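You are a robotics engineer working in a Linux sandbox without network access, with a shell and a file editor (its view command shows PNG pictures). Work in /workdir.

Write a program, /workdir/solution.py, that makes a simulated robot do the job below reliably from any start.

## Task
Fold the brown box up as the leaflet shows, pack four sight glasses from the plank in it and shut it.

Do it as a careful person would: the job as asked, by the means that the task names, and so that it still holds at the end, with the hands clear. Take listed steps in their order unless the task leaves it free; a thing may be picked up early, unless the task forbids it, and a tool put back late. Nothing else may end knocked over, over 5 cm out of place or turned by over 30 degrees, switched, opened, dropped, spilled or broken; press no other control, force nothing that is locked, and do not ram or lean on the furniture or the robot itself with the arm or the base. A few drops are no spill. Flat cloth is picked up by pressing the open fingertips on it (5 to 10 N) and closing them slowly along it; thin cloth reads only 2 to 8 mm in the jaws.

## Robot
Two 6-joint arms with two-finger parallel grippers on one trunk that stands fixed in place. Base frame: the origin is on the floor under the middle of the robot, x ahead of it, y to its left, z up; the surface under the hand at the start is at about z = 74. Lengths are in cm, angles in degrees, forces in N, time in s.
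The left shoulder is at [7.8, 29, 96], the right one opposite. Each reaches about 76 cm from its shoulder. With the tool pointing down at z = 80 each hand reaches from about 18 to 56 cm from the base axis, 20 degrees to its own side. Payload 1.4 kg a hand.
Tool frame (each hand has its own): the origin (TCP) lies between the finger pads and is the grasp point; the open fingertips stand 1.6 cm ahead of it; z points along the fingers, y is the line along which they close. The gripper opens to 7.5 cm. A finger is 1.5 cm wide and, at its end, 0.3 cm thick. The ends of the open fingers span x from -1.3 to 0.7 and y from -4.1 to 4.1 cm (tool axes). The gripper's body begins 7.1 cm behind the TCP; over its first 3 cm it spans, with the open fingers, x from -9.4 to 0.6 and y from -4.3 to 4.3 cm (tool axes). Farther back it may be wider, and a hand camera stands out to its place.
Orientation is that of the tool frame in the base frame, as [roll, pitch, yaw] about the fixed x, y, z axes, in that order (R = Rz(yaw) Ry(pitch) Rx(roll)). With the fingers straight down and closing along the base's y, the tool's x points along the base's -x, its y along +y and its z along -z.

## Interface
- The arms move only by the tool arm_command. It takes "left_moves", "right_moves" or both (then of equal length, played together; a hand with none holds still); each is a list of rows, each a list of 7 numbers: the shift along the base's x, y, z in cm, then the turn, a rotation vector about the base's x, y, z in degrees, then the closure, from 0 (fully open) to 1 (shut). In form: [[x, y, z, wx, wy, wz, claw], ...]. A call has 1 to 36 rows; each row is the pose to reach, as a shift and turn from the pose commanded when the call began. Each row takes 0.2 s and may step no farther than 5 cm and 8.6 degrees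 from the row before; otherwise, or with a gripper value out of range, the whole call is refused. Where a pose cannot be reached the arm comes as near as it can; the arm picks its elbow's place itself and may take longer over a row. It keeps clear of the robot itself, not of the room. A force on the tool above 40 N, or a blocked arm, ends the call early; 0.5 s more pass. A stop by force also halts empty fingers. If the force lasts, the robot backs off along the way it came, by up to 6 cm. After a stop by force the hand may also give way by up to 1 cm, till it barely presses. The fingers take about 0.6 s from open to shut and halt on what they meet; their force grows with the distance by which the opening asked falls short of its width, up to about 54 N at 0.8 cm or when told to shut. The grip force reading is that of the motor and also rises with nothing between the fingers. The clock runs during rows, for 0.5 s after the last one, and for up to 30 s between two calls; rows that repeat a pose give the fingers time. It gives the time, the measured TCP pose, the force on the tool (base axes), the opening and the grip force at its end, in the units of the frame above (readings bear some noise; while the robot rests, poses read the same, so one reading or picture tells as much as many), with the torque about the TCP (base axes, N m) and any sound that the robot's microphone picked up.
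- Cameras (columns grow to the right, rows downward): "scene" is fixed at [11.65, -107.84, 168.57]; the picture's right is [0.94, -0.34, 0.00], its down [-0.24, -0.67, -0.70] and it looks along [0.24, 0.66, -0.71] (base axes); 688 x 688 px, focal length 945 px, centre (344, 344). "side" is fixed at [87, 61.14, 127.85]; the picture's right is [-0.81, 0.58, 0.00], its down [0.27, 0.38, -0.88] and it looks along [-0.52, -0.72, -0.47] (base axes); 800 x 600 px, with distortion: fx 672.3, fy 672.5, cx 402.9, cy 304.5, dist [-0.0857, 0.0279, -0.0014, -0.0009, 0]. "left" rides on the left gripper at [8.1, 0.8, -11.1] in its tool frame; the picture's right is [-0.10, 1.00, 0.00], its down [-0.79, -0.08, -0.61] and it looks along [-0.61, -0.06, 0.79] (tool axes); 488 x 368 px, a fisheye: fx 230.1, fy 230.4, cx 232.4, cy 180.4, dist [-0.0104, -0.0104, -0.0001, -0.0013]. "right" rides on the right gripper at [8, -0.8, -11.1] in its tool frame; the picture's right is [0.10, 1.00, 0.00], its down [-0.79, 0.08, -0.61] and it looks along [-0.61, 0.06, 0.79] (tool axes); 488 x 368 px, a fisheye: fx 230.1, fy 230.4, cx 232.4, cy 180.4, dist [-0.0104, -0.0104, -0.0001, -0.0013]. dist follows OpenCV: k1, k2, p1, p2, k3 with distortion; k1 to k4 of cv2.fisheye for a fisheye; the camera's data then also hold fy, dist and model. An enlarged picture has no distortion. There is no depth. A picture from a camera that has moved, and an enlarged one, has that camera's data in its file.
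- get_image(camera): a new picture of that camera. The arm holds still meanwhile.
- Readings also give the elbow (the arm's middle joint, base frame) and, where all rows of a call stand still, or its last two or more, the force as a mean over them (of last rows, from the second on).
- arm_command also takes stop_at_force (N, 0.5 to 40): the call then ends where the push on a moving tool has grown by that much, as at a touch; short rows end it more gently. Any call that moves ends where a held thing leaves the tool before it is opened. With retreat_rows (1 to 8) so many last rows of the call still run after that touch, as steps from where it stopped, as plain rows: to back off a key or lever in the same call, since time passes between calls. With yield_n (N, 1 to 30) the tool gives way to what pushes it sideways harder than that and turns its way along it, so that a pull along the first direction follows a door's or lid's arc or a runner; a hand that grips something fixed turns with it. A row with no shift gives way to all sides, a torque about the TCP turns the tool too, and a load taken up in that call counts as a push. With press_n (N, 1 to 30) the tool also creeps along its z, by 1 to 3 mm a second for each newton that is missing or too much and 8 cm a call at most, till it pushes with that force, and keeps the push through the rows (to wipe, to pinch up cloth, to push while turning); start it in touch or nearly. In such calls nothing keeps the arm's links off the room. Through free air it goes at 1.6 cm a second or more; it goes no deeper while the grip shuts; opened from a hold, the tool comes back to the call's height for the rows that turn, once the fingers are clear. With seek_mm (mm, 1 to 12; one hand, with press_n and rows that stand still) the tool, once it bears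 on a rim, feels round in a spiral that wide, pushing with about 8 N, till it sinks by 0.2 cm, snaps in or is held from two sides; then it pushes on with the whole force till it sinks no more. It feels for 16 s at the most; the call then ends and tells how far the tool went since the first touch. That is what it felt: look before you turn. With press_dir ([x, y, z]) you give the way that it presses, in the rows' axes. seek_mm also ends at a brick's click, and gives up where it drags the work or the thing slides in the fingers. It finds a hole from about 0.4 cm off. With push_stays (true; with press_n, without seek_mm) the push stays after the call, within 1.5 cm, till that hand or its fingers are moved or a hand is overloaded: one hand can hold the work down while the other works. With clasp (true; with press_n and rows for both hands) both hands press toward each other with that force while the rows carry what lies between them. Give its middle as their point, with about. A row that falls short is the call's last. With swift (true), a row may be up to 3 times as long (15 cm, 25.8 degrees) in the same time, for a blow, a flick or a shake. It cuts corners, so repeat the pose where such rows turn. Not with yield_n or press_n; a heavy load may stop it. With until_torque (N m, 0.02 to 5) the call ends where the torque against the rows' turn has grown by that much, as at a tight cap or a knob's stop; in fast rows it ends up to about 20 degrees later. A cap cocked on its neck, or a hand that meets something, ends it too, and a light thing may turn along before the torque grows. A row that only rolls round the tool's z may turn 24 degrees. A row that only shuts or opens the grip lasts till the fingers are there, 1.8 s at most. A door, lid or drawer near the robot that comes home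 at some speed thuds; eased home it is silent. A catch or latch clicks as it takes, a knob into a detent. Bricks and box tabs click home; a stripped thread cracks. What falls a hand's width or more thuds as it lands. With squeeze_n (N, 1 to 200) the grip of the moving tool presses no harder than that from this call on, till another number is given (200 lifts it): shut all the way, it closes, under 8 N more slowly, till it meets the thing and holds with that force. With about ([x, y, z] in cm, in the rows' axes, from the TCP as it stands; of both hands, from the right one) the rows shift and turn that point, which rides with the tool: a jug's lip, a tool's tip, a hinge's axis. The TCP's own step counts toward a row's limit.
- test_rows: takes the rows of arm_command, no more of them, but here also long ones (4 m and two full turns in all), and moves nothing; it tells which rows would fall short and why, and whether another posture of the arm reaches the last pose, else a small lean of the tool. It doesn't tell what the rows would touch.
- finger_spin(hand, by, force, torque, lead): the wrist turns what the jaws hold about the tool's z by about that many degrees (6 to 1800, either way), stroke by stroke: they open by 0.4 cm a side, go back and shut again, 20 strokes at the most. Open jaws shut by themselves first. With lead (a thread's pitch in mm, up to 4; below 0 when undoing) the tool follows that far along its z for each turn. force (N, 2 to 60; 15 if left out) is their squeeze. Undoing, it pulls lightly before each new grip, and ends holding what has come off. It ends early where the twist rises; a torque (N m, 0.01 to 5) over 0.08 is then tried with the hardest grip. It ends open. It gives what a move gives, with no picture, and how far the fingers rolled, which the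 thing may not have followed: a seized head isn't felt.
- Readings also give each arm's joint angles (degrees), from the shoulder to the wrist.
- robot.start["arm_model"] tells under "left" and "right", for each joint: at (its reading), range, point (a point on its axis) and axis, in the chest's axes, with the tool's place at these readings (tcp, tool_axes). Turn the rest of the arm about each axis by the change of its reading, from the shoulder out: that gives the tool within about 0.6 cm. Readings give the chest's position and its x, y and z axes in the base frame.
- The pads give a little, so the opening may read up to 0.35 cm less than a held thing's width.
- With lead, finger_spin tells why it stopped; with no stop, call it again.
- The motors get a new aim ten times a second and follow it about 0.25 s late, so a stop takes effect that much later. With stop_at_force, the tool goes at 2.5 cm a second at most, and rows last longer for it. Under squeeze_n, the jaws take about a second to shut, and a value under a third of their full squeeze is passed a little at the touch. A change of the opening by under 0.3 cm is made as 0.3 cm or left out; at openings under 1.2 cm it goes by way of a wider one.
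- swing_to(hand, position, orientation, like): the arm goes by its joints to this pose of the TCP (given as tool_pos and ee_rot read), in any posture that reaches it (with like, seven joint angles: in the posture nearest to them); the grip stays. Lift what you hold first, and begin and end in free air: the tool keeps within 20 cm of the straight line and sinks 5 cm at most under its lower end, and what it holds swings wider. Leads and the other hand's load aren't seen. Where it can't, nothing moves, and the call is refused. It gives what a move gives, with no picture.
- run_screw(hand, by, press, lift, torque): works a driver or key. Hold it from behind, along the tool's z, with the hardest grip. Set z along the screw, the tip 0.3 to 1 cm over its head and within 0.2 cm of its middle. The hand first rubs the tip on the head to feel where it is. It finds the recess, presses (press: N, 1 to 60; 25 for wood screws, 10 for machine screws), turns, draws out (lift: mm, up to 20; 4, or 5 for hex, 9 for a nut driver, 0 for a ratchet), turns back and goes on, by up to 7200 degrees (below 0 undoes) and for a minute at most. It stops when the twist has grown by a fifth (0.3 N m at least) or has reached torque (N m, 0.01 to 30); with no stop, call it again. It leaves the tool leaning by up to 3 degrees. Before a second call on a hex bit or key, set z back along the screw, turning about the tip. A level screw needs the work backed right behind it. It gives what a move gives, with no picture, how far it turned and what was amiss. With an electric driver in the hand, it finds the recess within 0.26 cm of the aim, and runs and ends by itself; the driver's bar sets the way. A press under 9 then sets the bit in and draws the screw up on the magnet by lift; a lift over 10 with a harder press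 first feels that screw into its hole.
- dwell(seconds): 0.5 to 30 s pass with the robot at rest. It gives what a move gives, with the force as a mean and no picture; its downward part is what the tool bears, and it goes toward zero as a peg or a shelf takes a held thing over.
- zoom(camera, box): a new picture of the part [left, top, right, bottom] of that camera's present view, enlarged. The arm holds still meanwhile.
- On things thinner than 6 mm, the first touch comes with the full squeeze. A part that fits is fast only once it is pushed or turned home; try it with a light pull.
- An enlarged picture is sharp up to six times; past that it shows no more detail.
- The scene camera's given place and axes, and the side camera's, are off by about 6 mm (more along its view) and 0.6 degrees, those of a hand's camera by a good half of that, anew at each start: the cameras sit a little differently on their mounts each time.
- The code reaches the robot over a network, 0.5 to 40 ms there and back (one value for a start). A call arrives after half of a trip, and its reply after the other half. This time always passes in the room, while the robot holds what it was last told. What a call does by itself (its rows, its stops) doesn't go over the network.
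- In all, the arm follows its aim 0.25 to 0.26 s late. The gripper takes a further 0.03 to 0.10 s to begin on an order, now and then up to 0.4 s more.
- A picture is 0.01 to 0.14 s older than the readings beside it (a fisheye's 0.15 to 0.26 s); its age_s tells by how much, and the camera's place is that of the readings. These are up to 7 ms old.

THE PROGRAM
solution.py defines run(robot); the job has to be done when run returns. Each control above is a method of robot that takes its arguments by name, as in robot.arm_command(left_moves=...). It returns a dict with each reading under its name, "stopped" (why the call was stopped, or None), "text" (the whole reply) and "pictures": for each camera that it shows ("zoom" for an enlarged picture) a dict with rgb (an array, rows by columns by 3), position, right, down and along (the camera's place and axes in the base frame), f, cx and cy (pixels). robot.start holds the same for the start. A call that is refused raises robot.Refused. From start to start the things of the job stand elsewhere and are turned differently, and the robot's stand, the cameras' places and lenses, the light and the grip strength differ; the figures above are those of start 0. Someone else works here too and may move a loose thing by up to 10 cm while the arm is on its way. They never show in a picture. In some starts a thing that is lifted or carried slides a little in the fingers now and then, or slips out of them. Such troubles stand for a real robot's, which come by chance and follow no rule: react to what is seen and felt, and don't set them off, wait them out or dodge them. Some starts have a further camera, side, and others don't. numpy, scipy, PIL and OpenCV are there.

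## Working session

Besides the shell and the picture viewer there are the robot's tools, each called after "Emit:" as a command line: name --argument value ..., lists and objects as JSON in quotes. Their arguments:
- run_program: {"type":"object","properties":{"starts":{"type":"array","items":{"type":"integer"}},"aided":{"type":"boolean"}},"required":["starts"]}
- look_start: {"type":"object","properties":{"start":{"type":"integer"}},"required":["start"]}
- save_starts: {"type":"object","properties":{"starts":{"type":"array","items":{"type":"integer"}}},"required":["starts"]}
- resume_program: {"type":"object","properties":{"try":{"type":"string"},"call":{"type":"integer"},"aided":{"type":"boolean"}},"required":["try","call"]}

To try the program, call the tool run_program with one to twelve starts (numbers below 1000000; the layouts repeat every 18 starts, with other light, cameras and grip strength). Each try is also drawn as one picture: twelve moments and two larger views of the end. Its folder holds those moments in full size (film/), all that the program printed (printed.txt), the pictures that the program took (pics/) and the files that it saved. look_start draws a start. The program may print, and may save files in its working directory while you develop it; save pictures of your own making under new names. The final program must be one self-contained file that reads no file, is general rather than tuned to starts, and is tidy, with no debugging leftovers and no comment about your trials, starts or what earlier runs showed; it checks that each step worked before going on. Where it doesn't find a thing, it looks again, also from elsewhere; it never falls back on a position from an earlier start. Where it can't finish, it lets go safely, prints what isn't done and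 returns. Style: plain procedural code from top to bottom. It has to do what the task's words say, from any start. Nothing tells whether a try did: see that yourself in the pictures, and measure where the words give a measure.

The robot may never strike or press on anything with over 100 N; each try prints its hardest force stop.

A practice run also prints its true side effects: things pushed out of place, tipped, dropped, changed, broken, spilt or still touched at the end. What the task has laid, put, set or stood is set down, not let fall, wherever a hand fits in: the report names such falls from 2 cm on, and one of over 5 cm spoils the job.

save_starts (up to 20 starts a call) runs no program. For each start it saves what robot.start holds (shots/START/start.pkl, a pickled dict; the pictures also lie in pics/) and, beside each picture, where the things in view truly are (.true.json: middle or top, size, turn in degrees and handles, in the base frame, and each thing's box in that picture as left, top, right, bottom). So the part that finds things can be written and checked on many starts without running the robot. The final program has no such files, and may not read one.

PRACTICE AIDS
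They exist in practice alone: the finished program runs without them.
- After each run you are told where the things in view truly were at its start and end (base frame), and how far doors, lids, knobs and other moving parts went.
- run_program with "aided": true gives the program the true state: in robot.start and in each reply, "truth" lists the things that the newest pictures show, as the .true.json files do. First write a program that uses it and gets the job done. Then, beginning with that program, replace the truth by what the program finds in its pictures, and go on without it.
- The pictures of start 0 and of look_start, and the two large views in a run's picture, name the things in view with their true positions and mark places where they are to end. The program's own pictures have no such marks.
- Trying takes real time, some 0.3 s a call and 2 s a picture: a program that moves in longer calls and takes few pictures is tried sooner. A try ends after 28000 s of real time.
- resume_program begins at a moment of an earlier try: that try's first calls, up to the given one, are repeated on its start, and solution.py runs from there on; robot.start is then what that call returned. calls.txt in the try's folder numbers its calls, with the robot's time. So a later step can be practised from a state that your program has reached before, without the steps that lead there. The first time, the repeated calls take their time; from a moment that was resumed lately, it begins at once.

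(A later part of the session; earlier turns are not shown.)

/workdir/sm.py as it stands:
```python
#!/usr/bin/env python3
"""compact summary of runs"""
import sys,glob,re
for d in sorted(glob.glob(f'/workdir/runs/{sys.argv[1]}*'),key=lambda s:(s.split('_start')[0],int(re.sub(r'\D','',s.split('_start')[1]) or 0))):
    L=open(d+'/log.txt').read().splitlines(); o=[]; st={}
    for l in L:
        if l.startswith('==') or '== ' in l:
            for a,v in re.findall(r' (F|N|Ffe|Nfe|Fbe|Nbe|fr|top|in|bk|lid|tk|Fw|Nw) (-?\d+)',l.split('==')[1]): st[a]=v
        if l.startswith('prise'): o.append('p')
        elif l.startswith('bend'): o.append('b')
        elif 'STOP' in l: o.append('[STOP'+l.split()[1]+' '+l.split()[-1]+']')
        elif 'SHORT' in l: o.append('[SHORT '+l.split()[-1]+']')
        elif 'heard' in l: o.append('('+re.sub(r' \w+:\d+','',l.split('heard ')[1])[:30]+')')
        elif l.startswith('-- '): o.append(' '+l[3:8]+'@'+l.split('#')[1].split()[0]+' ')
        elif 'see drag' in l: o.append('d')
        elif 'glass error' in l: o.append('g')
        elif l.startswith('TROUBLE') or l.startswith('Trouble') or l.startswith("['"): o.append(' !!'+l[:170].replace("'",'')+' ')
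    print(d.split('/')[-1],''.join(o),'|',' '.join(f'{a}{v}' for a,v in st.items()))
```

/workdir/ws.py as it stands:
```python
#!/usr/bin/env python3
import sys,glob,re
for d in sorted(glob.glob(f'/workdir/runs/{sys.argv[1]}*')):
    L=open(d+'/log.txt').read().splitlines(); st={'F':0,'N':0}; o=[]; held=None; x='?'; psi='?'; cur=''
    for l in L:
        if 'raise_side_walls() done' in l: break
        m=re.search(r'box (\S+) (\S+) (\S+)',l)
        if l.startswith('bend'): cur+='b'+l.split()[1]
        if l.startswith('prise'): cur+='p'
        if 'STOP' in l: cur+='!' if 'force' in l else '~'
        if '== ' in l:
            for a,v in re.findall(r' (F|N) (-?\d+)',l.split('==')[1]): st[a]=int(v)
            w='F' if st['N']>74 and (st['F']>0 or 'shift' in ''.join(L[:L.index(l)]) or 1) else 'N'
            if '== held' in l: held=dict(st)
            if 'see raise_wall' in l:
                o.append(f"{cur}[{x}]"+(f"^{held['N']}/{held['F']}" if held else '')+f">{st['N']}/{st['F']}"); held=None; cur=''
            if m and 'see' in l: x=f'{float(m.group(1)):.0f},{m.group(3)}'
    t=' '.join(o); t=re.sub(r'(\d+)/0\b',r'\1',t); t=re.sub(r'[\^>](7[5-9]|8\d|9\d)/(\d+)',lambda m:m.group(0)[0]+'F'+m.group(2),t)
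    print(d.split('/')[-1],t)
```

Emit:
run_program --starts '[5,7,10,11,12,13]' --aided true

```text
start 5: the program ran to its end; ended at 873 s after 640 calls; force stops 0; side effects: none; picture: runs/099_start5/film.png
truly, at the start (base frame, cm): brown box middle [34.1, -11.3, 74.1], turned 148.0 degrees; sight glass middle [38.9, 15.9, 75.8], turned 80.0 degrees; brown box inside top [34.1, -11.4, 74.3], turned 148.0 degrees; sight glass middle [22.9, 15.8, 75.8], turned 0.0 degrees; sight glass middle [30.9, 15.9, 75.8], turned 40.0 degrees; sight glass middle [46.9, 16.0, 75.8], turned 120.0 degrees; brown box right side middle [25.4, -5.9, 74.1], turned to 0.0 degrees (shut 90.0, open 0.0); brown box front wall middle [39.8, -2.1, 74.1], turned to -0.0 degrees (shut 90.0, open 0.0); plank middle [34.9, 15.9, 74.4], turned -90.0 degrees; brown box right front ear middle [31.1, 3.5, 74.1], turned to -0.0 degrees (shut 90.0, open 0.0); brown box wall top middle [41.1, 0.0, 74.1], turned to -0.0 degrees (shut 90.0, open 0.0); brown box back wall middle [28.5, -20.5, 74.1], turned to -0.0 degrees (shut 90.0, open 0.0); brown box left side middle [42.9, -16.7, 74.1], turned to 0.0 degrees (shut 90.0, open 0.0); brown box inner wall middle [42.4, 2.1, 74.1], turned to 0.0 degrees (shut 90.0, open 0.0); brown box right back ear middle [19.7, -15.1, 74.1], turned to 0.0 degrees (shut 90.0, open 0.0); brown box left front ear middle [48.7, -7.3, 74.1], turned to -0.0 degrees (shut 90.0, open 0.0)
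truly, at the end (base frame, cm): brown box middle [38.7, -15.7, 74.1], turned 149.0 degrees; sight glass middle [38.9, 15.9, 75.8], turned 80.0 degrees; brown box inside top [38.6, -15.9, 74.3], turned 149.0 degrees; sight glass middle [22.9, 15.8, 75.8], turned 0.0 degrees; sight glass middle [30.9, 15.9, 75.8], turned 40.0 degrees; sight glass middle [46.9, 16.0, 75.8], turned 120.0 degrees; brown box right back ear middle [29.1, -20.2, 76.5], turned to 79.2 degrees (shut 90.0, open 0.0); brown box right side middle [31.5, -11.4, 76.3], turned to 84.3 degrees (shut 90.0, open 0.0); brown box back wall middle [33.2, -25.0, 74.1], turned to 0.0 degrees (shut 90.0, open 0.0); brown box left back ear middle [39.5, -26.1, 76.5], turned to 84.7 degrees (shut 90.0, open 0.0); brown box right front ear middle [38.0, -2.7, 76.4], turned to 24.6 degrees (shut 90.0, open 0.0); brown box left side middle [45.9, -20.0, 76.3], turned to 84.0 degrees (shut 90.0, open 0.0); brown box right lid wing middle [19.7, -29.3, 74.2], turned to 1.3 degrees (shut 90.0, open 0.0); brown box front wall middle [44.3, -6.4, 74.2], turned to 0.9 degrees (shut 90.0, open 0.0); brown box lid middle [27.9, -33.9, 74.1], turned to -0.0 degrees (shut 90.0, open 0.0); brown box wall top middle [45.5, -4.3, 74.2], turned to 0.8 degrees (shut 90.0, open 0.0)
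truly, parts that move: brown box right side turns from 90 (shut) to 0 (open) degrees: 0 at the start, 0 to 142 on the way, 84.3 at the end; brown box front wall turns from 90 (shut) to 0 (open) degrees: -0 at the start, -0.1 to 2.7 on the way, 0.9 at the end; brown box right front ear turns from 90 (shut) to 0 (open) degrees: -0 at the start, -16.9 to 147.5 on the way, 24.6 at the end; brown box wall top turns from 90 (shut) to 0 (open) degrees: -0 at the start, -0.1 to 1.1 on the way, 0.8 at the end; brown box back wall turns from 90 (shut) to 0 (open) degrees: -0 at the start, -1.9 to 5 on the way, 0 at the end; brown box left side turns from 90 (shut) to 0 (open) degrees: 0 at the start, 0 to 141.6 on the way, 84 at the end; brown box inner wall turns from 90 (shut) to 0 (open) degrees: 0 at the start, -0.1 to 1.4 on the way, 1 at the end; brown box right back ear turns from 90 (shut) to 0 (open) degrees: 0 at the start, -17 to 157.5 on the way, 79.2 at the end
TROUBLE gave up

start 7: the program ran to its end; ended at 925 s after 694 calls; force stops 1, the hardest at 44 N; side effects: none; picture: runs/099_start7/film.png
truly, at the start (base frame, cm): brown box middle [33.7, -23.3, 74.1], turned 150.0 degrees; sight glass middle [45.6, 5.4, 75.8], turned 116.0 degrees; brown box inside top [33.6, -23.5, 74.3], turned 150.0 degrees; sight glass middle [29.6, 6.7, 75.8], turned 36.0 degrees; sight glass middle [21.6, 7.3, 75.8], turned -4.0 degrees; sight glass middle [37.6, 6.1, 75.8], turned 76.0 degrees; plank middle [33.6, 6.4, 74.4], turned -94.0 degrees; brown box right side middle [24.7, -18.2, 74.1], turned to 0.0 degrees (shut 90.0, open 0.0); brown box right front ear middle [30.3, -8.6, 74.1], turned to -0.0 degrees (shut 90.0, open 0.0);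 brown box front wall middle [39.1, -13.9, 74.1], turned to -0.0 degrees (shut 90.0, open 0.0); brown box wall top middle [40.3, -11.8, 74.1], turned to -0.0 degrees (shut 90.0, open 0.0); brown box inner wall middle [41.6, -9.7, 74.1], turned to 0.0 degrees (shut 90.0, open 0.0); brown box right back ear middle [19.4, -27.5, 74.1], turned to 0.0 degrees (shut 90.0, open 0.0); brown box back wall middle [28.3, -32.7, 74.1], turned to -0.0 degrees (shut 90.0, open 0.0); duster middle [54.8, 16.9, 76.0], its own corners [[43.0, 17.4, 74.1], [55.1, 22.8, 74.1], [66.0, 8.9, 76.5], [62.8, 18.3, 75.8]], 21% lying open; brown box left side middle [42.6, -28.5, 74.1], turned to 0.0 degrees (shut 90.0, open 0.0)
truly, at the end (base frame, cm): brown box middle [38.8, -17.7, 74.1], turned -174.0 degrees; sight glass middle [45.6, 5.4, 75.8], turned 116.0 degrees; brown box inside top [38.9, -17.9, 74.3], turned -174.0 degrees; sight glass middle [29.6, 6.7, 75.8], turned 36.0 degrees; sight glass middle [21.6, 7.3, 75.8], turned -4.0 degrees; sight glass middle [37.6, 6.1, 75.8], turned 76.0 degrees; brown box right front ear middle [31.9, -9.5, 76.9], turned to 79.1 degrees (shut 90.0, open 0.0); brown box left back ear middle [45.8, -25.8, 76.7], turned to 80.7 degrees (shut 90.0, open 0.0); brown box left side middle [47.3, -16.9, 76.3], turned to 80.1 degrees (shut 90.0, open 0.0); brown box inner wall middle [37.4, -3.1, 76.9], turned to 0.0 degrees (shut 90.0, open 0.0); brown box front wall middle [37.8, -7.0, 74.5], turned to 8.0 degrees (shut 90.0, open 0.0); brown box wall top middle [37.5, -4.7, 75.0], turned to 41.2 degrees (shut 90.0, open 0.0); brown box right side middle [30.2, -18.6, 76.3], turned to 76.4 degrees (shut 90.0, open 0.0); brown box left front ear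 middle [43.9, -8.2, 76.7], turned to 75.4 degrees (shut 90.0, open 0.0); brown box back wall middle [39.9, -28.5, 74.2], turned to 1.7 degrees (shut 90.0, open 0.0); brown box right back ear middle [33.4, -26.8, 76.8], turned to 87.1 degrees (shut 90.0, open 0.0)
truly, parts that move: brown box right side turns from 90 (shut) to 0 (open) degrees: 0 at the start, 0 to 139.7 on the way, 76.4 at the end; brown box right front ear turns from 90 (shut) to 0 (open) degrees: -0 at the start, -11.2 to 156.6 on the way, 79.1 at the end; brown box front wall turns from 90 (shut) to 0 (open) degrees: -0 at the start, -0 to 25.7 on the way, 8 at the end; brown box wall top turns from 90 (shut) to 0 (open) degrees: -0 at the start, -0.1 to 76.5 on the way, 41.2 at the end; brown box inner wall turns from 90 (shut) to 0 (open) degrees: 0 at the start, -0.2 to 13.2 on the way, 0 at the end; brown box right back ear turns from 90 (shut) to 0 (open) degrees: 0 at the start, -12.3 to 172 on the way, 87.1 at the end; brown box back wall turns from 90 (shut) to 0 (open) degrees: -0 at the start, -2.5 to 15.5 on the way, 1.7 at the end; brown box left side turns from 90 (shut) to 0 (open) degrees: 0 at the start, 0 to 136 on the way, 80.1 at the end
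TROUBLE gave up

start 10: the program ran to its end; ended at 1283 s after 939 calls; force stops 1, the hardest at 40 N; side effects: none; picture: runs/099_start10/film.png
truly, at the start (base frame, cm): brown box middle [43.9, -19.7, 74.1], turned -171.0 degrees; sight glass middle [30.7, 4.9, 75.8], turned 1.0 degrees; brown box inside top [43.9, -19.9, 74.3], turned -171.0 degrees; sight glass middle [46.7, 5.2, 75.8], turned 81.0 degrees; sight glass middle [38.7, 5.1, 75.8], turned 41.0 degrees; sight glass middle [54.7, 5.3, 75.8], turned 121.0 degrees; brown box right front ear middle [32.0, -10.5, 74.1], turned to -0.0 degrees (shut 90.0, open 0.0); brown box right side middle [33.7, -21.4, 74.1], turned to 0.0 degrees (shut 90.0, open 0.0); brown box front wall middle [42.2, -9.0, 74.1], turned to -0.0 degrees (shut 90.0, open 0.0); brown box wall top middle [41.8, -6.6, 74.1], turned to -0.0 degrees (shut 90.0, open 0.0); brown box inner wall middle [41.4, -4.2, 74.1], turned to 0.0 degrees (shut 90.0, open 0.0); brown box right back ear middle [35.4, -32.0, 74.1], turned to 0.0 degrees (shut 90.0, open 0.0); plank middle [42.7, 5.1, 74.4], turned -89.0 degrees; brown box back wall middle [45.6, -30.4, 74.1], turned to -0.0 degrees (shut 90.0, open 0.0); brown box left front ear middle [52.4, -7.2, 74.1], turned to -0.0 degrees (shut 90.0, open 0.0); brown box left side middle [54.1, -18.1, 74.1], turned to 0.0 degrees (shut 90.0, open 0.0)
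truly, at the end (base frame, cm): brown box middle [39.2, -11.4, 74.1], turned 169.0 degrees; brown box back wall middle [37.5, -20.0, 76.3], turned to 87.3 degrees (shut 90.0, open 0.0); plank middle [42.7, 5.1, 74.4], turned -89.0 degrees; brown box lid middle [39.1, -12.1, 78.1], turned to 95.0 degrees (shut 90.0, open 0.0); brown box wall top middle [40.8, -3.2, 78.5], turned to 86.3 degrees (shut 90.0, open 0.0); brown box front wall middle [40.8, -2.9, 76.3], turned to 89.3 degrees (shut 90.0, open 0.0); brown box inner wall middle [40.7, -3.6, 76.4], turned to 92.7 degrees (shut 90.0, open 0.0); brown box right lid wing middle [31.7, -10.5, 76.5], turned to 95.9 degrees (shut 90.0, open 0.0); brown box right side middle [31.2, -9.9, 76.3], turned to 89.5 degrees (shut 90.0, open 0.0); brown box left lid wing middle [46.5, -13.3, 76.5], turned to 96.7 degrees (shut 90.0, open 0.0); brown box left side middle [47.2, -13.0, 76.3], turned to 89.5 degrees (shut 90.0, open 0.0); duster middle [64.8, 16.9, 76.0], its own corners [[53.0, 17.4, 74.1], [65.1, 22.8, 74.1], [76.0, 8.9, 76.5], [72.8, 18.3, 75.8]], 21% lying open; white plug middle [54.6, -56.5, 74.6], turned -90.0 degrees; white plug middle [54.6, -59.5, 74.6], turned -90.0 degrees
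truly, parts that move: brown box right front ear turns from 90 (shut) to 0 (open) degrees: -0 at the start, -22.5 to 171.9 on the way, 89.5 at the end; brown box right side turns from 90 (shut) to 0 (open) degrees: 0 at the start, 0 to 144 on the way, 89.5 at the end; brown box front wall turns from 90 (shut) to 0 (open) degrees: -0 at the start, -0.1 to 91 on the way, 89.3 at the end; brown box wall top turns from 90 (shut) to 0 (open) degrees: -0 at the start, -0.1 to 98.3 on the way, 86.3 at the end; brown box inner wall turns from 90 (shut) to 0 (open) degrees: 0 at the start, 0 to 110.7 on the way, 92.7 at the end; brown box right back ear turns from 90 (shut) to 0 (open) degrees: 0 at the start, -22.4 to 160.8 on the way, 89.3 at the end; brown box back wall turns from 90 (shut) to 0 (open) degrees: -0 at the start, -0.7 to 90.6 on the way, 87.3 at the end; brown box left front ear turns from 90 (shut) to 0 (open) degrees: -0 at the start, -25.5 to 163.6 on the way, 89.5 at the end

start 11: the program ran to its end; ended at 1545 s after 1133 calls; force stops 1, the hardest at 40 N; side effects: none; picture: runs/099_start11/film.png
truly, at the start (base frame, cm): brown box middle [35.3, -22.6, 74.1], turned -173.0 degrees; sight glass middle [43.1, 5.1, 75.8], turned 74.0 degrees; brown box inside top [35.3, -22.7, 74.3], turned -173.0 degrees; sight glass middle [51.0, 4.2, 75.8], turned 114.0 degrees; sight glass middle [27.2, 6.8, 75.8], turned -6.0 degrees; sight glass middle [35.1, 5.9, 75.8], turned 34.0 degrees; brown box right front ear middle [23.8, -12.8, 74.1], turned to -0.0 degrees (shut 90.0, open 0.0); brown box right side middle [25.0, -23.8, 74.1], turned to 0.0 degrees (shut 90.0, open 0.0); brown box front wall middle [34.0, -11.8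, 74.1], turned to -0.0 degrees (shut 90.0, open 0.0); brown box wall top middle [33.7, -9.3, 74.1], turned to -0.0 degrees (shut 90.0, open 0.0); brown box inner wall middle [33.4, -6.9, 74.1], turned to 0.0 degrees (shut 90.0, open 0.0); brown box right back ear middle [26.3, -34.4, 74.1], turned to 0.0 degrees (shut 90.0, open 0.0); brown box left front ear middle [44.2, -10.4, 74.1], turned to -0.0 degrees (shut 90.0, open 0.0); brown box back wall middle [36.5, -33.3, 74.1], turned to -0.0 degrees (shut 90.0, open 0.0); brown box left side middle [45.5, -21.4, 74.1], turned to 0.0 degrees (shut 90.0, open 0.0); brown box left back ear middle [46.7, -32.1, 74.1], turned to 0.0 degrees (shut 90.0, open 0.0)
truly, at the end (base frame, cm): brown box middle [38.0, -10.1, 74.1], turned 171.0 degrees; brown box back wall middle [36.7, -18.8, 76.3], turned to 87.3 degrees (shut 90.0, open 0.0); brown box left back ear middle [42.4, -19.2, 76.3], turned to 89.6 degrees (shut 90.0, open 0.0); plank middle [39.1, 5.5, 74.4], turned -96.0 degrees; brown box lid middle [37.9, -10.8, 78.1], turned to 95.0 degrees (shut 90.0, open 0.0); brown box wall top middle [39.3, -1.9, 78.5], turned to 83.0 degrees (shut 90.0, open 0.0); brown box front wall middle [39.4, -1.6, 76.3], turned to 89.4 degrees (shut 90.0, open 0.0); brown box right lid wing middle [30.5, -9.5, 76.5], turned to 95.7 degrees (shut 90.0, open 0.0); brown box inner wall middle [39.2, -2.3, 76.4], turned to 96.0 degrees (shut 90.0, open 0.0); brown box right side middle [30.0, -8.9, 76.3], turned to 89.6 degrees (shut 90.0, open 0.0); brown box left lid wing middle [45.5, -11.8, 76.5], turned to 94.2 degrees (shut 90.0, open 0.0); brown box left side middle [46.1, -11.4, 76.3], turned to 89.6 degrees (shut 90.0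, open 0.0); duster middle [59.8, 16.9, 76.0], its own corners [[48.0, 17.4, 74.1], [60.1, 22.8, 74.1], [71.0, 8.9, 76.5], [67.8, 18.3, 75.8]], 21% lying open; white plug middle [49.6, -56.5, 74.6], turned -90.0 degrees; white plug middle [49.6, -59.5, 74.6], turned -90.0 degrees; leaflet middle [75.9, -23.3, 87.3], turned -74.0 degrees
truly, parts that move: brown box right front ear turns from 90 (shut) to 0 (open) degrees: -0 at the start, -27.1 to 164.3 on the way, 89.5 at the end; brown box right side turns from 90 (shut) to 0 (open) degrees: 0 at the start, 0 to 145.7 on the way, 89.6 at the end; brown box front wall turns from 90 (shut) to 0 (open) degrees: -0 at the start, -0 to 90.6 on the way, 89.4 at the end; brown box wall top turns from 90 (shut) to 0 (open) degrees: -0 at the start, -0.1 to 98.1 on the way, 83 at the end; brown box inner wall turns from 90 (shut) to 0 (open) degrees: 0 at the start, 0 to 111.4 on the way, 96 at the end; brown box right back ear turns from 90 (shut) to 0 (open) degrees: 0 at the start, -27.2 to 166.8 on the way, 89.3 at the end; brown box left front ear turns from 90 (shut) to 0 (open) degrees: -0 at the start, -0.1 to 154.4 on the way, 89.6 at the end; brown box back wall turns from 90 (shut) to 0 (open) degrees: -0 at the start, -3.9 to 90.6 on the way, 87.3 at the end

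start 12: the program ran to its end; ended at 1274 s after 980 calls; force stops 0; side effects: none; picture: runs/099_start12/film.png
truly, at the start (base frame, cm): brown box middle [43.7, -22.2, 74.1], turned 162.0 degrees; sight glass middle [41.4, 3.6, 75.8], turned 41.0 degrees; brown box inside top [43.6, -22.3, 74.3], turned 162.0 degrees; sight glass middle [49.4, 3.8, 75.8], turned 81.0 degrees; sight glass middle [33.4, 3.4, 75.8], turned 1.0 degrees; sight glass middle [57.4, 4.0, 75.8], turned 121.0 degrees; brown box right side middle [33.9, -18.9, 74.1], turned to 0.0 degrees (shut 90.0, open 0.0); brown box right front ear middle [37.4, -8.4, 74.1], turned to -0.0 degrees (shut 90.0, open 0.0); brown box right back ear middle [30.5, -29.1, 74.1], turned to 0.0 degrees (shut 90.0, open 0.0); brown box front wall middle [47.1, -11.9, 74.1], turned to -0.0 degrees (shut 90.0, open 0.0); brown box wall top middle [47.9, -9.5, 74.1], turned to 0.0 degrees (shut 90.0, open 0.0); brown box inner wall middle [48.6, -7.2, 74.1], turned to 0.0 degrees (shut 90.0, open 0.0); brown box back wall middle [40.2, -32.4, 74.1], turned to -0.0 degrees (shut 90.0, open 0.0); plank middle [45.4, 3.7, 74.4], turned -89.0 degrees; brown box left side middle [53.5, -25.4, 74.1], turned to 0.0 degrees (shut 90.0, open 0.0); brown box right lid wing middle [28.0, -39.5, 74.1], turned to 0.0 degrees (shut 90.0, open 0.0)
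truly, at the end (base frame, cm): brown box middle [38.2, -21.7, 74.1], turned 178.0 degrees; sight glass middle [41.4, 3.6, 75.8], turned 41.0 degrees; brown box inside top [38.2, -21.9, 74.3], turned 178.0 degrees; sight glass middle [49.4, 3.8, 75.8], turned 81.0 degrees; sight glass middle [33.4, 3.4, 75.8], turned 1.0 degrees; sight glass middle [57.4, 4.0, 75.8], turned 121.0 degrees; brown box right back ear middle [31.3, -30.9, 76.7], turned to 63.1 degrees (shut 90.0, open 0.0); brown box right lid wing middle [27.9, -42.7, 74.2], turned to 1.2 degrees (shut 90.0, open 0.0); plank middle [45.4, 3.7, 74.4], turned -89.0 degrees; brown box lid middle [37.3, -42.8, 74.1], turned to -0.0 degrees (shut 90.0, open 0.0); brown box inner wall middle [38.8, -6.0, 74.3], turned to 0.8 degrees (shut 90.0, open 0.0); brown box right front ear middle [31.4, -10.8, 76.5], turned to 31.0 degrees (shut 90.0, open 0.0); brown box back wall middle [37.7, -32.5, 74.1], turned to 0.0 degrees (shut 90.0, open 0.0); brown box right side middle [29.6, -21.4, 76.3], turned to 77.8 degrees (shut 90.0, open 0.0); brown box wall top middle [38.7, -8.4, 74.2], turned to 0.7 degrees (shut 90.0, open 0.0); brown box front wall middle [38.6, -10.9, 74.2], turned to 0.6 degrees (shut 90.0, open 0.0)
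truly, parts that move: brown box right side turns from 90 (shut) to 0 (open) degrees: 0 at the start, 0 to 140.8 on the way, 77.8 at the end; brown box right front ear turns from 90 (shut) to 0 (open) degrees: -0 at the start, -11.8 to 157 on the way, 31 at the end; brown box right back ear turns from 90 (shut) to 0 (open) degrees: 0 at the start, -12.2 to 165.8 on the way, 63.1 at the end; brown box front wall turns from 90 (shut) to 0 (open) degrees: -0 at the start, -0 to 1.1 on the way, 0.6 at the end; brown box wall top turns from 90 (shut) to 0 (open) degrees: 0 at the start, -0.1 to 0.9 on the way, 0.7 at the end; brown box inner wall turns from 90 (shut) to 0 (open) degrees: 0 at the start, -0.1 to 0.9 on the way, 0.8 at the end; brown box back wall turns from 90 (shut) to 0 (open) degrees: -0 at the start, -3.2 to 4.7 on the way, 0 at the end; brown box left side turns from 90 (shut) to 0 (open) degrees: 0 at the start, 0 to 141.4 on the way, 77 at the end
TROUBLE gave up

start 13: the program ran to its end; ended at 1201 s after 919 calls; force stops 1, the hardest at 40 N; side effects: none; picture: runs/099_start13/film.png
truly, at the start (base frame, cm): brown box middle [46.6, -21.6, 74.1], turned 161.0 degrees; sight glass middle [60.7, 2.9, 75.8], turned 115.0 degrees; brown box inside top [46.5, -21.8, 74.3], turned 161.0 degrees; sight glass middle [36.8, 5.1, 75.8], turned -5.0 degrees; sight glass middle [44.7, 4.4, 75.8], turned 35.0 degrees; sight glass middle [52.7, 3.6, 75.8], turned 75.0 degrees; brown box right side middle [36.8, -18.3, 74.1], turned to 0.0 degrees (shut 90.0, open 0.0); brown box right back ear middle [33.4, -28.5, 74.1], turned to 0.0 degrees (shut 90.0, open 0.0); brown box right front ear middle [40.3, -7.9, 74.1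], turned to -0.0 degrees (shut 90.0, open 0.0); brown box back wall middle [43.1, -31.9, 74.1], turned to -0.0 degrees (shut 90.0, open 0.0); plank middle [48.7, 4.0, 74.4], turned -95.0 degrees; brown box front wall middle [50.0, -11.4, 74.1], turned to -0.0 degrees (shut 90.0, open 0.0); brown box wall top middle [50.8, -9.0, 74.1], turned to 0.0 degrees (shut 90.0, open 0.0); brown box right lid wing middle [30.8, -38.9, 74.1], turned to 0.0 degrees (shut 90.0, open 0.0); brown box inner wall middle [51.6, -6.7, 74.1], turned to 0.0 degrees (shut 90.0, open 0.0); brown box left side middle [56.3, -24.9, 74.1], turned to 0.0 degrees (shut 90.0, open 0.0)
truly, at the end (base frame, cm): brown box middle [38.1, -16.4, 74.1], turned 177.0 degrees; sight glass middle [60.7, 2.9, 75.8], turned 115.0 degrees; brown box inside top [38.1, -16.6, 74.3], turned 177.0 degrees; sight glass middle [36.8, 5.1, 75.8], turned -5.0 degrees; sight glass middle [44.7, 4.4, 75.8], turned 35.0 degrees; sight glass middle [52.7, 3.6, 75.8], turned 75.0 degrees; brown box left back ear middle [43.9, -25.3, 76.8], turned to 84.7 degrees (shut 90.0, open 0.0); brown box inner wall middle [38.9, -4.2, 78.3], turned to 37.5 degrees (shut 90.0, open 0.0); brown box right front ear middle [32.8, -6.7, 76.6], turned to 65.6 degrees (shut 90.0, open 0.0); brown box left side middle [46.8, -17.0, 76.3], turned to 76.1 degrees (shut 90.0, open 0.0); brown box front wall middle [38.8, -5.8, 74.9], turned to 20.4 degrees (shut 90.0, open 0.0); brown box wall top middle [38.9, -3.7, 76.0], turned to 50.6 degrees (shut 90.0, open 0.0); brown box left front ear middle [44.7, -8.2, 76.9], turned to 84.1 degrees (shut 90.0, open 0.0); brown box right side middle [29.7, -15.9, 76.3], turned to 83.2 degrees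 (shut 90.0, open 0.0); brown box back wall middle [37.5, -27.2, 74.1], turned to 0.0 degrees (shut 90.0, open 0.0); brown box right back ear middle [31.6, -24.6, 76.6], turned to 84.6 degrees (shut 90.0, open 0.0)
truly, parts that move: brown box right side turns from 90 (shut) to 0 (open) degrees: 0 at the start, 0 to 142.7 on the way, 83.2 at the end; brown box right back ear turns from 90 (shut) to 0 (open) degrees: 0 at the start, -16.7 to 167.2 on the way, 84.6 at the end; brown box right front ear turns from 90 (shut) to 0 (open) degrees: -0 at the start, -16.3 to 155.7 on the way, 65.6 at the end; brown box back wall turns from 90 (shut) to 0 (open) degrees: -0 at the start, -4.2 to 12.6 on the way, 0 at the end; brown box front wall turns from 90 (shut) to 0 (open) degrees: -0 at the start, -0.2 to 92 on the way, 20.4 at the end; brown box wall top turns from 90 (shut) to 0 (open) degrees: 0 at the start, -0.1 to 98.5 on the way, 50.6 at the end; brown box right lid wing turns from 90 (shut) to 0 (open) degrees: 0 at the start, 0 to 0.3 on the way, 0.2 at the end; brown box inner wall turns from 90 (shut) to 0 (open) degrees: 0 at the start, -0.1 to 76.7 on the way, 37.5 at the end
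TROUBLE gave up
```

```bash
cd /workdir; ./sm.py 099; ./ws.py 099
```

```text
099_start5  calib@43 ddpdbbdbpb[STOP388 bend_wall:1181]bdb raise@470  !!Trouble: an ear has not gone in  !![turn_ears_in:1269]  !!Trouble: an ear has not gone in  !![turn_ears_in:1269]  !!Trouble: there is no free way for the left hand  !![turn_ears_in:1264, sweep_ear:1245, hover:777, go:766]  !!Trouble: there is no free way for the left hand  !![turn_ears_in:1264, sweep_ear:1245, hover:777, go:766]  !!TROUBLE gave up []  | N84 Nbe80 Nfe24 F84 Fbe85 Ffe76 fr3
099_start7  calib@43 ddppdb[STOP238 bend_wall:1181]bbpb[STOP412 bend_wall:1181]b raise@464  turn_@517  !!Trouble: the front wall does not come up  !![make_front:1344, roll_front:1299]  !!Trouble: the inner wall has not rolled over the ears  !![make_front:1344, roll_front:1307]  !!Trouble: the inner wall has not rolled over the ears  !![make_front:1344, roll_front:1307]  !!Trouble: the inner wall has not rolled over the ears  !![make_front:1344, roll_front:1307]  !!TROUBLE gave up []  | N78 Nbe88 Nfe79 F80 Fbe81 Ffe75 fr8 top40 in0
099_start10  calib@43 dpdbbdbpb[STOP359 bend_wall:1175][STOP395 bend_wall:1181]bdbb raise@506 [SHORT go:771] turn_@555 (click, click) make_@618  fold_@740  bend_@759 gggg pack_@878  shut_@939  | N89 Nbe89 Nfe89 F90 Fbe89 Ffe90 fr91 top87 in90 bk86 Fw97 tk85 Nw96 lid94
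099_start11  calib@43 ddppdb[STOP250 bend_wall:1181]d[STOP306 bend_wall:1170]bbpbbb raise@520 [SHORT go:771] turn_@576 (click, click) make_@632  fold_@770  bend_@789 gg !!Trouble: the four glasses are not all in the box  !![pack_glasses:1632] gg pack_@1068  shut_@1133  | N90 Nbe89 Nfe91 F90 Fbe89 Ffe90 fr91 top83 in96 Fw95 lid95 tk85 Nw96 bk87
099_start12  calib@43 pdbbbdbbpbpbdbbdbdbdbb raise@781  !!Trouble: an ear has not gone in  !![turn_ears_in:1269]  !!Trouble: an ear has not gone in  !![turn_ears_in:1269]  !!Trouble: an ear has not gone in  !![turn_ears_in:1269]  !!Trouble: an ear has not gone in  !![turn_ears_in:1269]  !!TROUBLE gave up []  | N78 Nbe63 F78 Fbe85 Ffe84 Nfe31
099_start13  calib@44 pdbbbdb[STOP299 bend_wall:1181]b[SHORT go:771]pbpb[STOP460 raise_wall:1207]dbb raise@573  !!Trouble: an ear has not gone in  !![turn_ears_in:1269]  !!Trouble: an ear has not gone in  !![turn_ears_in:1269] [SHORT sweep_ear:1246][SHORT sweep_ear:1246][SHORT sweep_ear:1246][SHORT sweep_ear:1246][SHORT sweep_ear:1246][SHORT sweep_ear:1246] !!Trouble: an arm could not get where it was sent  !![turn_ears_in:1264, sweep_ear:1246, move:308, move_hands:302, move_hands:302, move_hands:302, move_hands:302, move_hands:302, move_hands:298] [SHORT lift:369][SHORT lift:369][SHORT lift:369][SHORT lift:369][SHORT lift:369][SHORT lift:369][SHORT lift:369][SHORT lift:369][SHORT lift:369][SHORT lift:369][SHORT lift:369][SHORT lift:369][SHORT lift:369][SHORT lift:369][SHORT lift:369][SHORT lift:369][SHORT lift:369][SHORT lift:369][SHORT lift:369][SHORT lift:369][SHORT lift:369][SHORT lift:369] turn_@738  !!Trouble: the inner wall has not rolled over the ears  !![make_front:1344, roll_front:1307]  !!Trouble: the inner wall has not rolled over the ears  !![make_front:1344, roll_front:1307] [SHORT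 sweep_ear:1246][SHORT sweep_ear:1246][SHORT sweep_ear:1246][SHORT sweep_ear:1246] !!Trouble: an arm could not get where it was sent  !![make_front:1343, turn_ears_in:1264, sweep_ear:1246, move:308, move_hands:302, move_hands:302, move_hands:302, move_hands:298] [SHORT lift:369][SHORT lift:369] !!Trouble: the inner wall has not rolled over the ears  !![make_front:1344, roll_front:1307]  !!TROUBLE gave up []  | N84 Nbe85 Nfe66 F76 Fbe85 Ffe84 fr20 top48 in36
099_start10 p[43,10]>10 b10[40,11]^48>27 b29[41,10]^114>66 b69[40,11]^144>86 p[43,-7]>F8 b11[42,-7]^F41>F18 ![40,-7]>F24 ~b33[38,-6]^F116>F68 b66[41,-8]^F131>F76 b74[40,-7]^F145>F86
099_start11 p[40,5]>4 p[41,7]>18 b19[38,9]^54>25 ~[40,8]>35 !b37[38,9]^111>63 b66[40,8]^146>86 p[42,-5]>F7 b9[42,-5]^F44>F19 b20[40,-5]^F59>F28 b31[38,-4]^F132>F78
099_start12 p[44,-18]>9 b8[38,-16]^17>17 b16[39,-16]^50>22 b21[40,-17]^80>45 b45[38,-15]^126>71 b74[39,-15]^134>78 p[41,0]>F6 b11[41,0]^F6>F6 p[41,0]>F22 b39[40,0]^F55>F26 b38[39,1]^F10>F10 b16[38,2]^F42>F14 b20[39,2]^F53>F25 b36[40,1]^F66>F34 b37[39,2]^F134>F79 b73[38,2]^F141>F84
099_start13 p[47,-19]>8 b8[41,-16]^41>16 b14[42,-17]^62>33 b35[43,-17]^129>73 b76[43,-16]^135>79 ~b71[43,-15]^130>77 p[40,-11]>F8 b8[39,-11]^F8>F8 p[39,-11]>F21 b22![37,-11]^F58>F28 b28[40,-13]^F92>F52 b54[38,-12]^F131>F76
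099_start5 p[42,-38]>7 b7[39,-38]^45>26 b25[40,-39]^110>63 b68[39,-38]^142>84 p[42,-27]>F9 b10[42,-27]^F46>F25 ~b30[41,-27]^F76>F43 b43[40,-28]^F142>F84
099_start7 p[39,-34]>4 p[40,-33]>20 b18[37,-30]^58>26 ~b25[38,-30]^112>65 b59[40,-31]^140>83 p[41,0]>F6 b9[42,0]^F49>F24 ![41,0]>F32 b39[39,0]^F136>F80
```

```bash
cd /workdir && ls && wc -l p*.py && cat all.sh mk.py
```

```text
all.sh
c1.py
c10.py
c11.py
c2.py
c3.py
c4.py
c5.py
c6.py
c7.py
c8.py
c9.py
cal.pkl
crop.py
dbg.py
dd.sh
dry.py
dry_extra.py
dry_extra2.py
e1.py
e2.py
ed.py
flex.pkl
kin.py
l.sh
lg.py
log.pkl
log2.pkl
mk.py
mont.py
old
p1.py
p2.py
p3.py
p4.py
p5.py
p6.py
p7.py
pics
rect.py
runs
shots
sm.py
solution.py
start0
t.py
view
ws.py
x1.py
x2.py
x3.py
x4.py
y1.py
y2.py
  374 p1.py
  356 p2.py
  250 p3.py
  242 p4.py
  278 p5.py
  204 p6.py
   47 p7.py
 1751 total
#!/bin/bash
# all.sh [-r RUN@CALL] [first step number] [last]
cd /workdir; pre=(); while [[ $1 == -* ]]; do pre+=("$1" "$2"); shift 2; done
./mk.py "${pre[@]}" $(seq ${1:-0} ${2:-7})
#!/usr/bin/env python3
"""mk.py [-r checkpoint] [-x extra.py] step step ...   |   mk.py final"""
import pickle,sys,glob,base64,zlib,os
os.chdir('/workdir'); a=sys.argv[1:]
src=''.join(open(f).read() for f in sorted(glob.glob('p[1-9].py')))
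if a!=['final']:
    res=None; extra=''
    while a and a[0] in ('-r','-x'):
        if a[0]=='-r':
            run,call=a[1].split('@'); call=int(call); f=max(g for g in glob.glob(f'runs/{run}/cp*') if int(g.split('/cp')[1][:4])<=call); s,d=pickle.load(open(f,'rb'))
            if int(f.split('/cp')[1][:4])<call:
                o=pickle.load(open(f'runs/{run}/look{call:04d}.pkl','rb')); s['box']=o['box']; s.update(o.get('state',{'retake':1})); d.update(calls=call,T=o['T'])
            print(f); res=base64.b64encode(zlib.compress(pickle.dumps((s,d)))).decode()
        else: extra+=open(a[1]).read()
        a=a[2:]
    src+=open('dbg.py').read()+extra+f'DEV={a!r}\nRESUME={res!r}\n'
if a==['final']: src=''.join(l for l in src.splitlines(True) if not l.rstrip().endswith('# dev'))
compile(src,'solution.py','exec'); open('solution.py','w').write(src)
```

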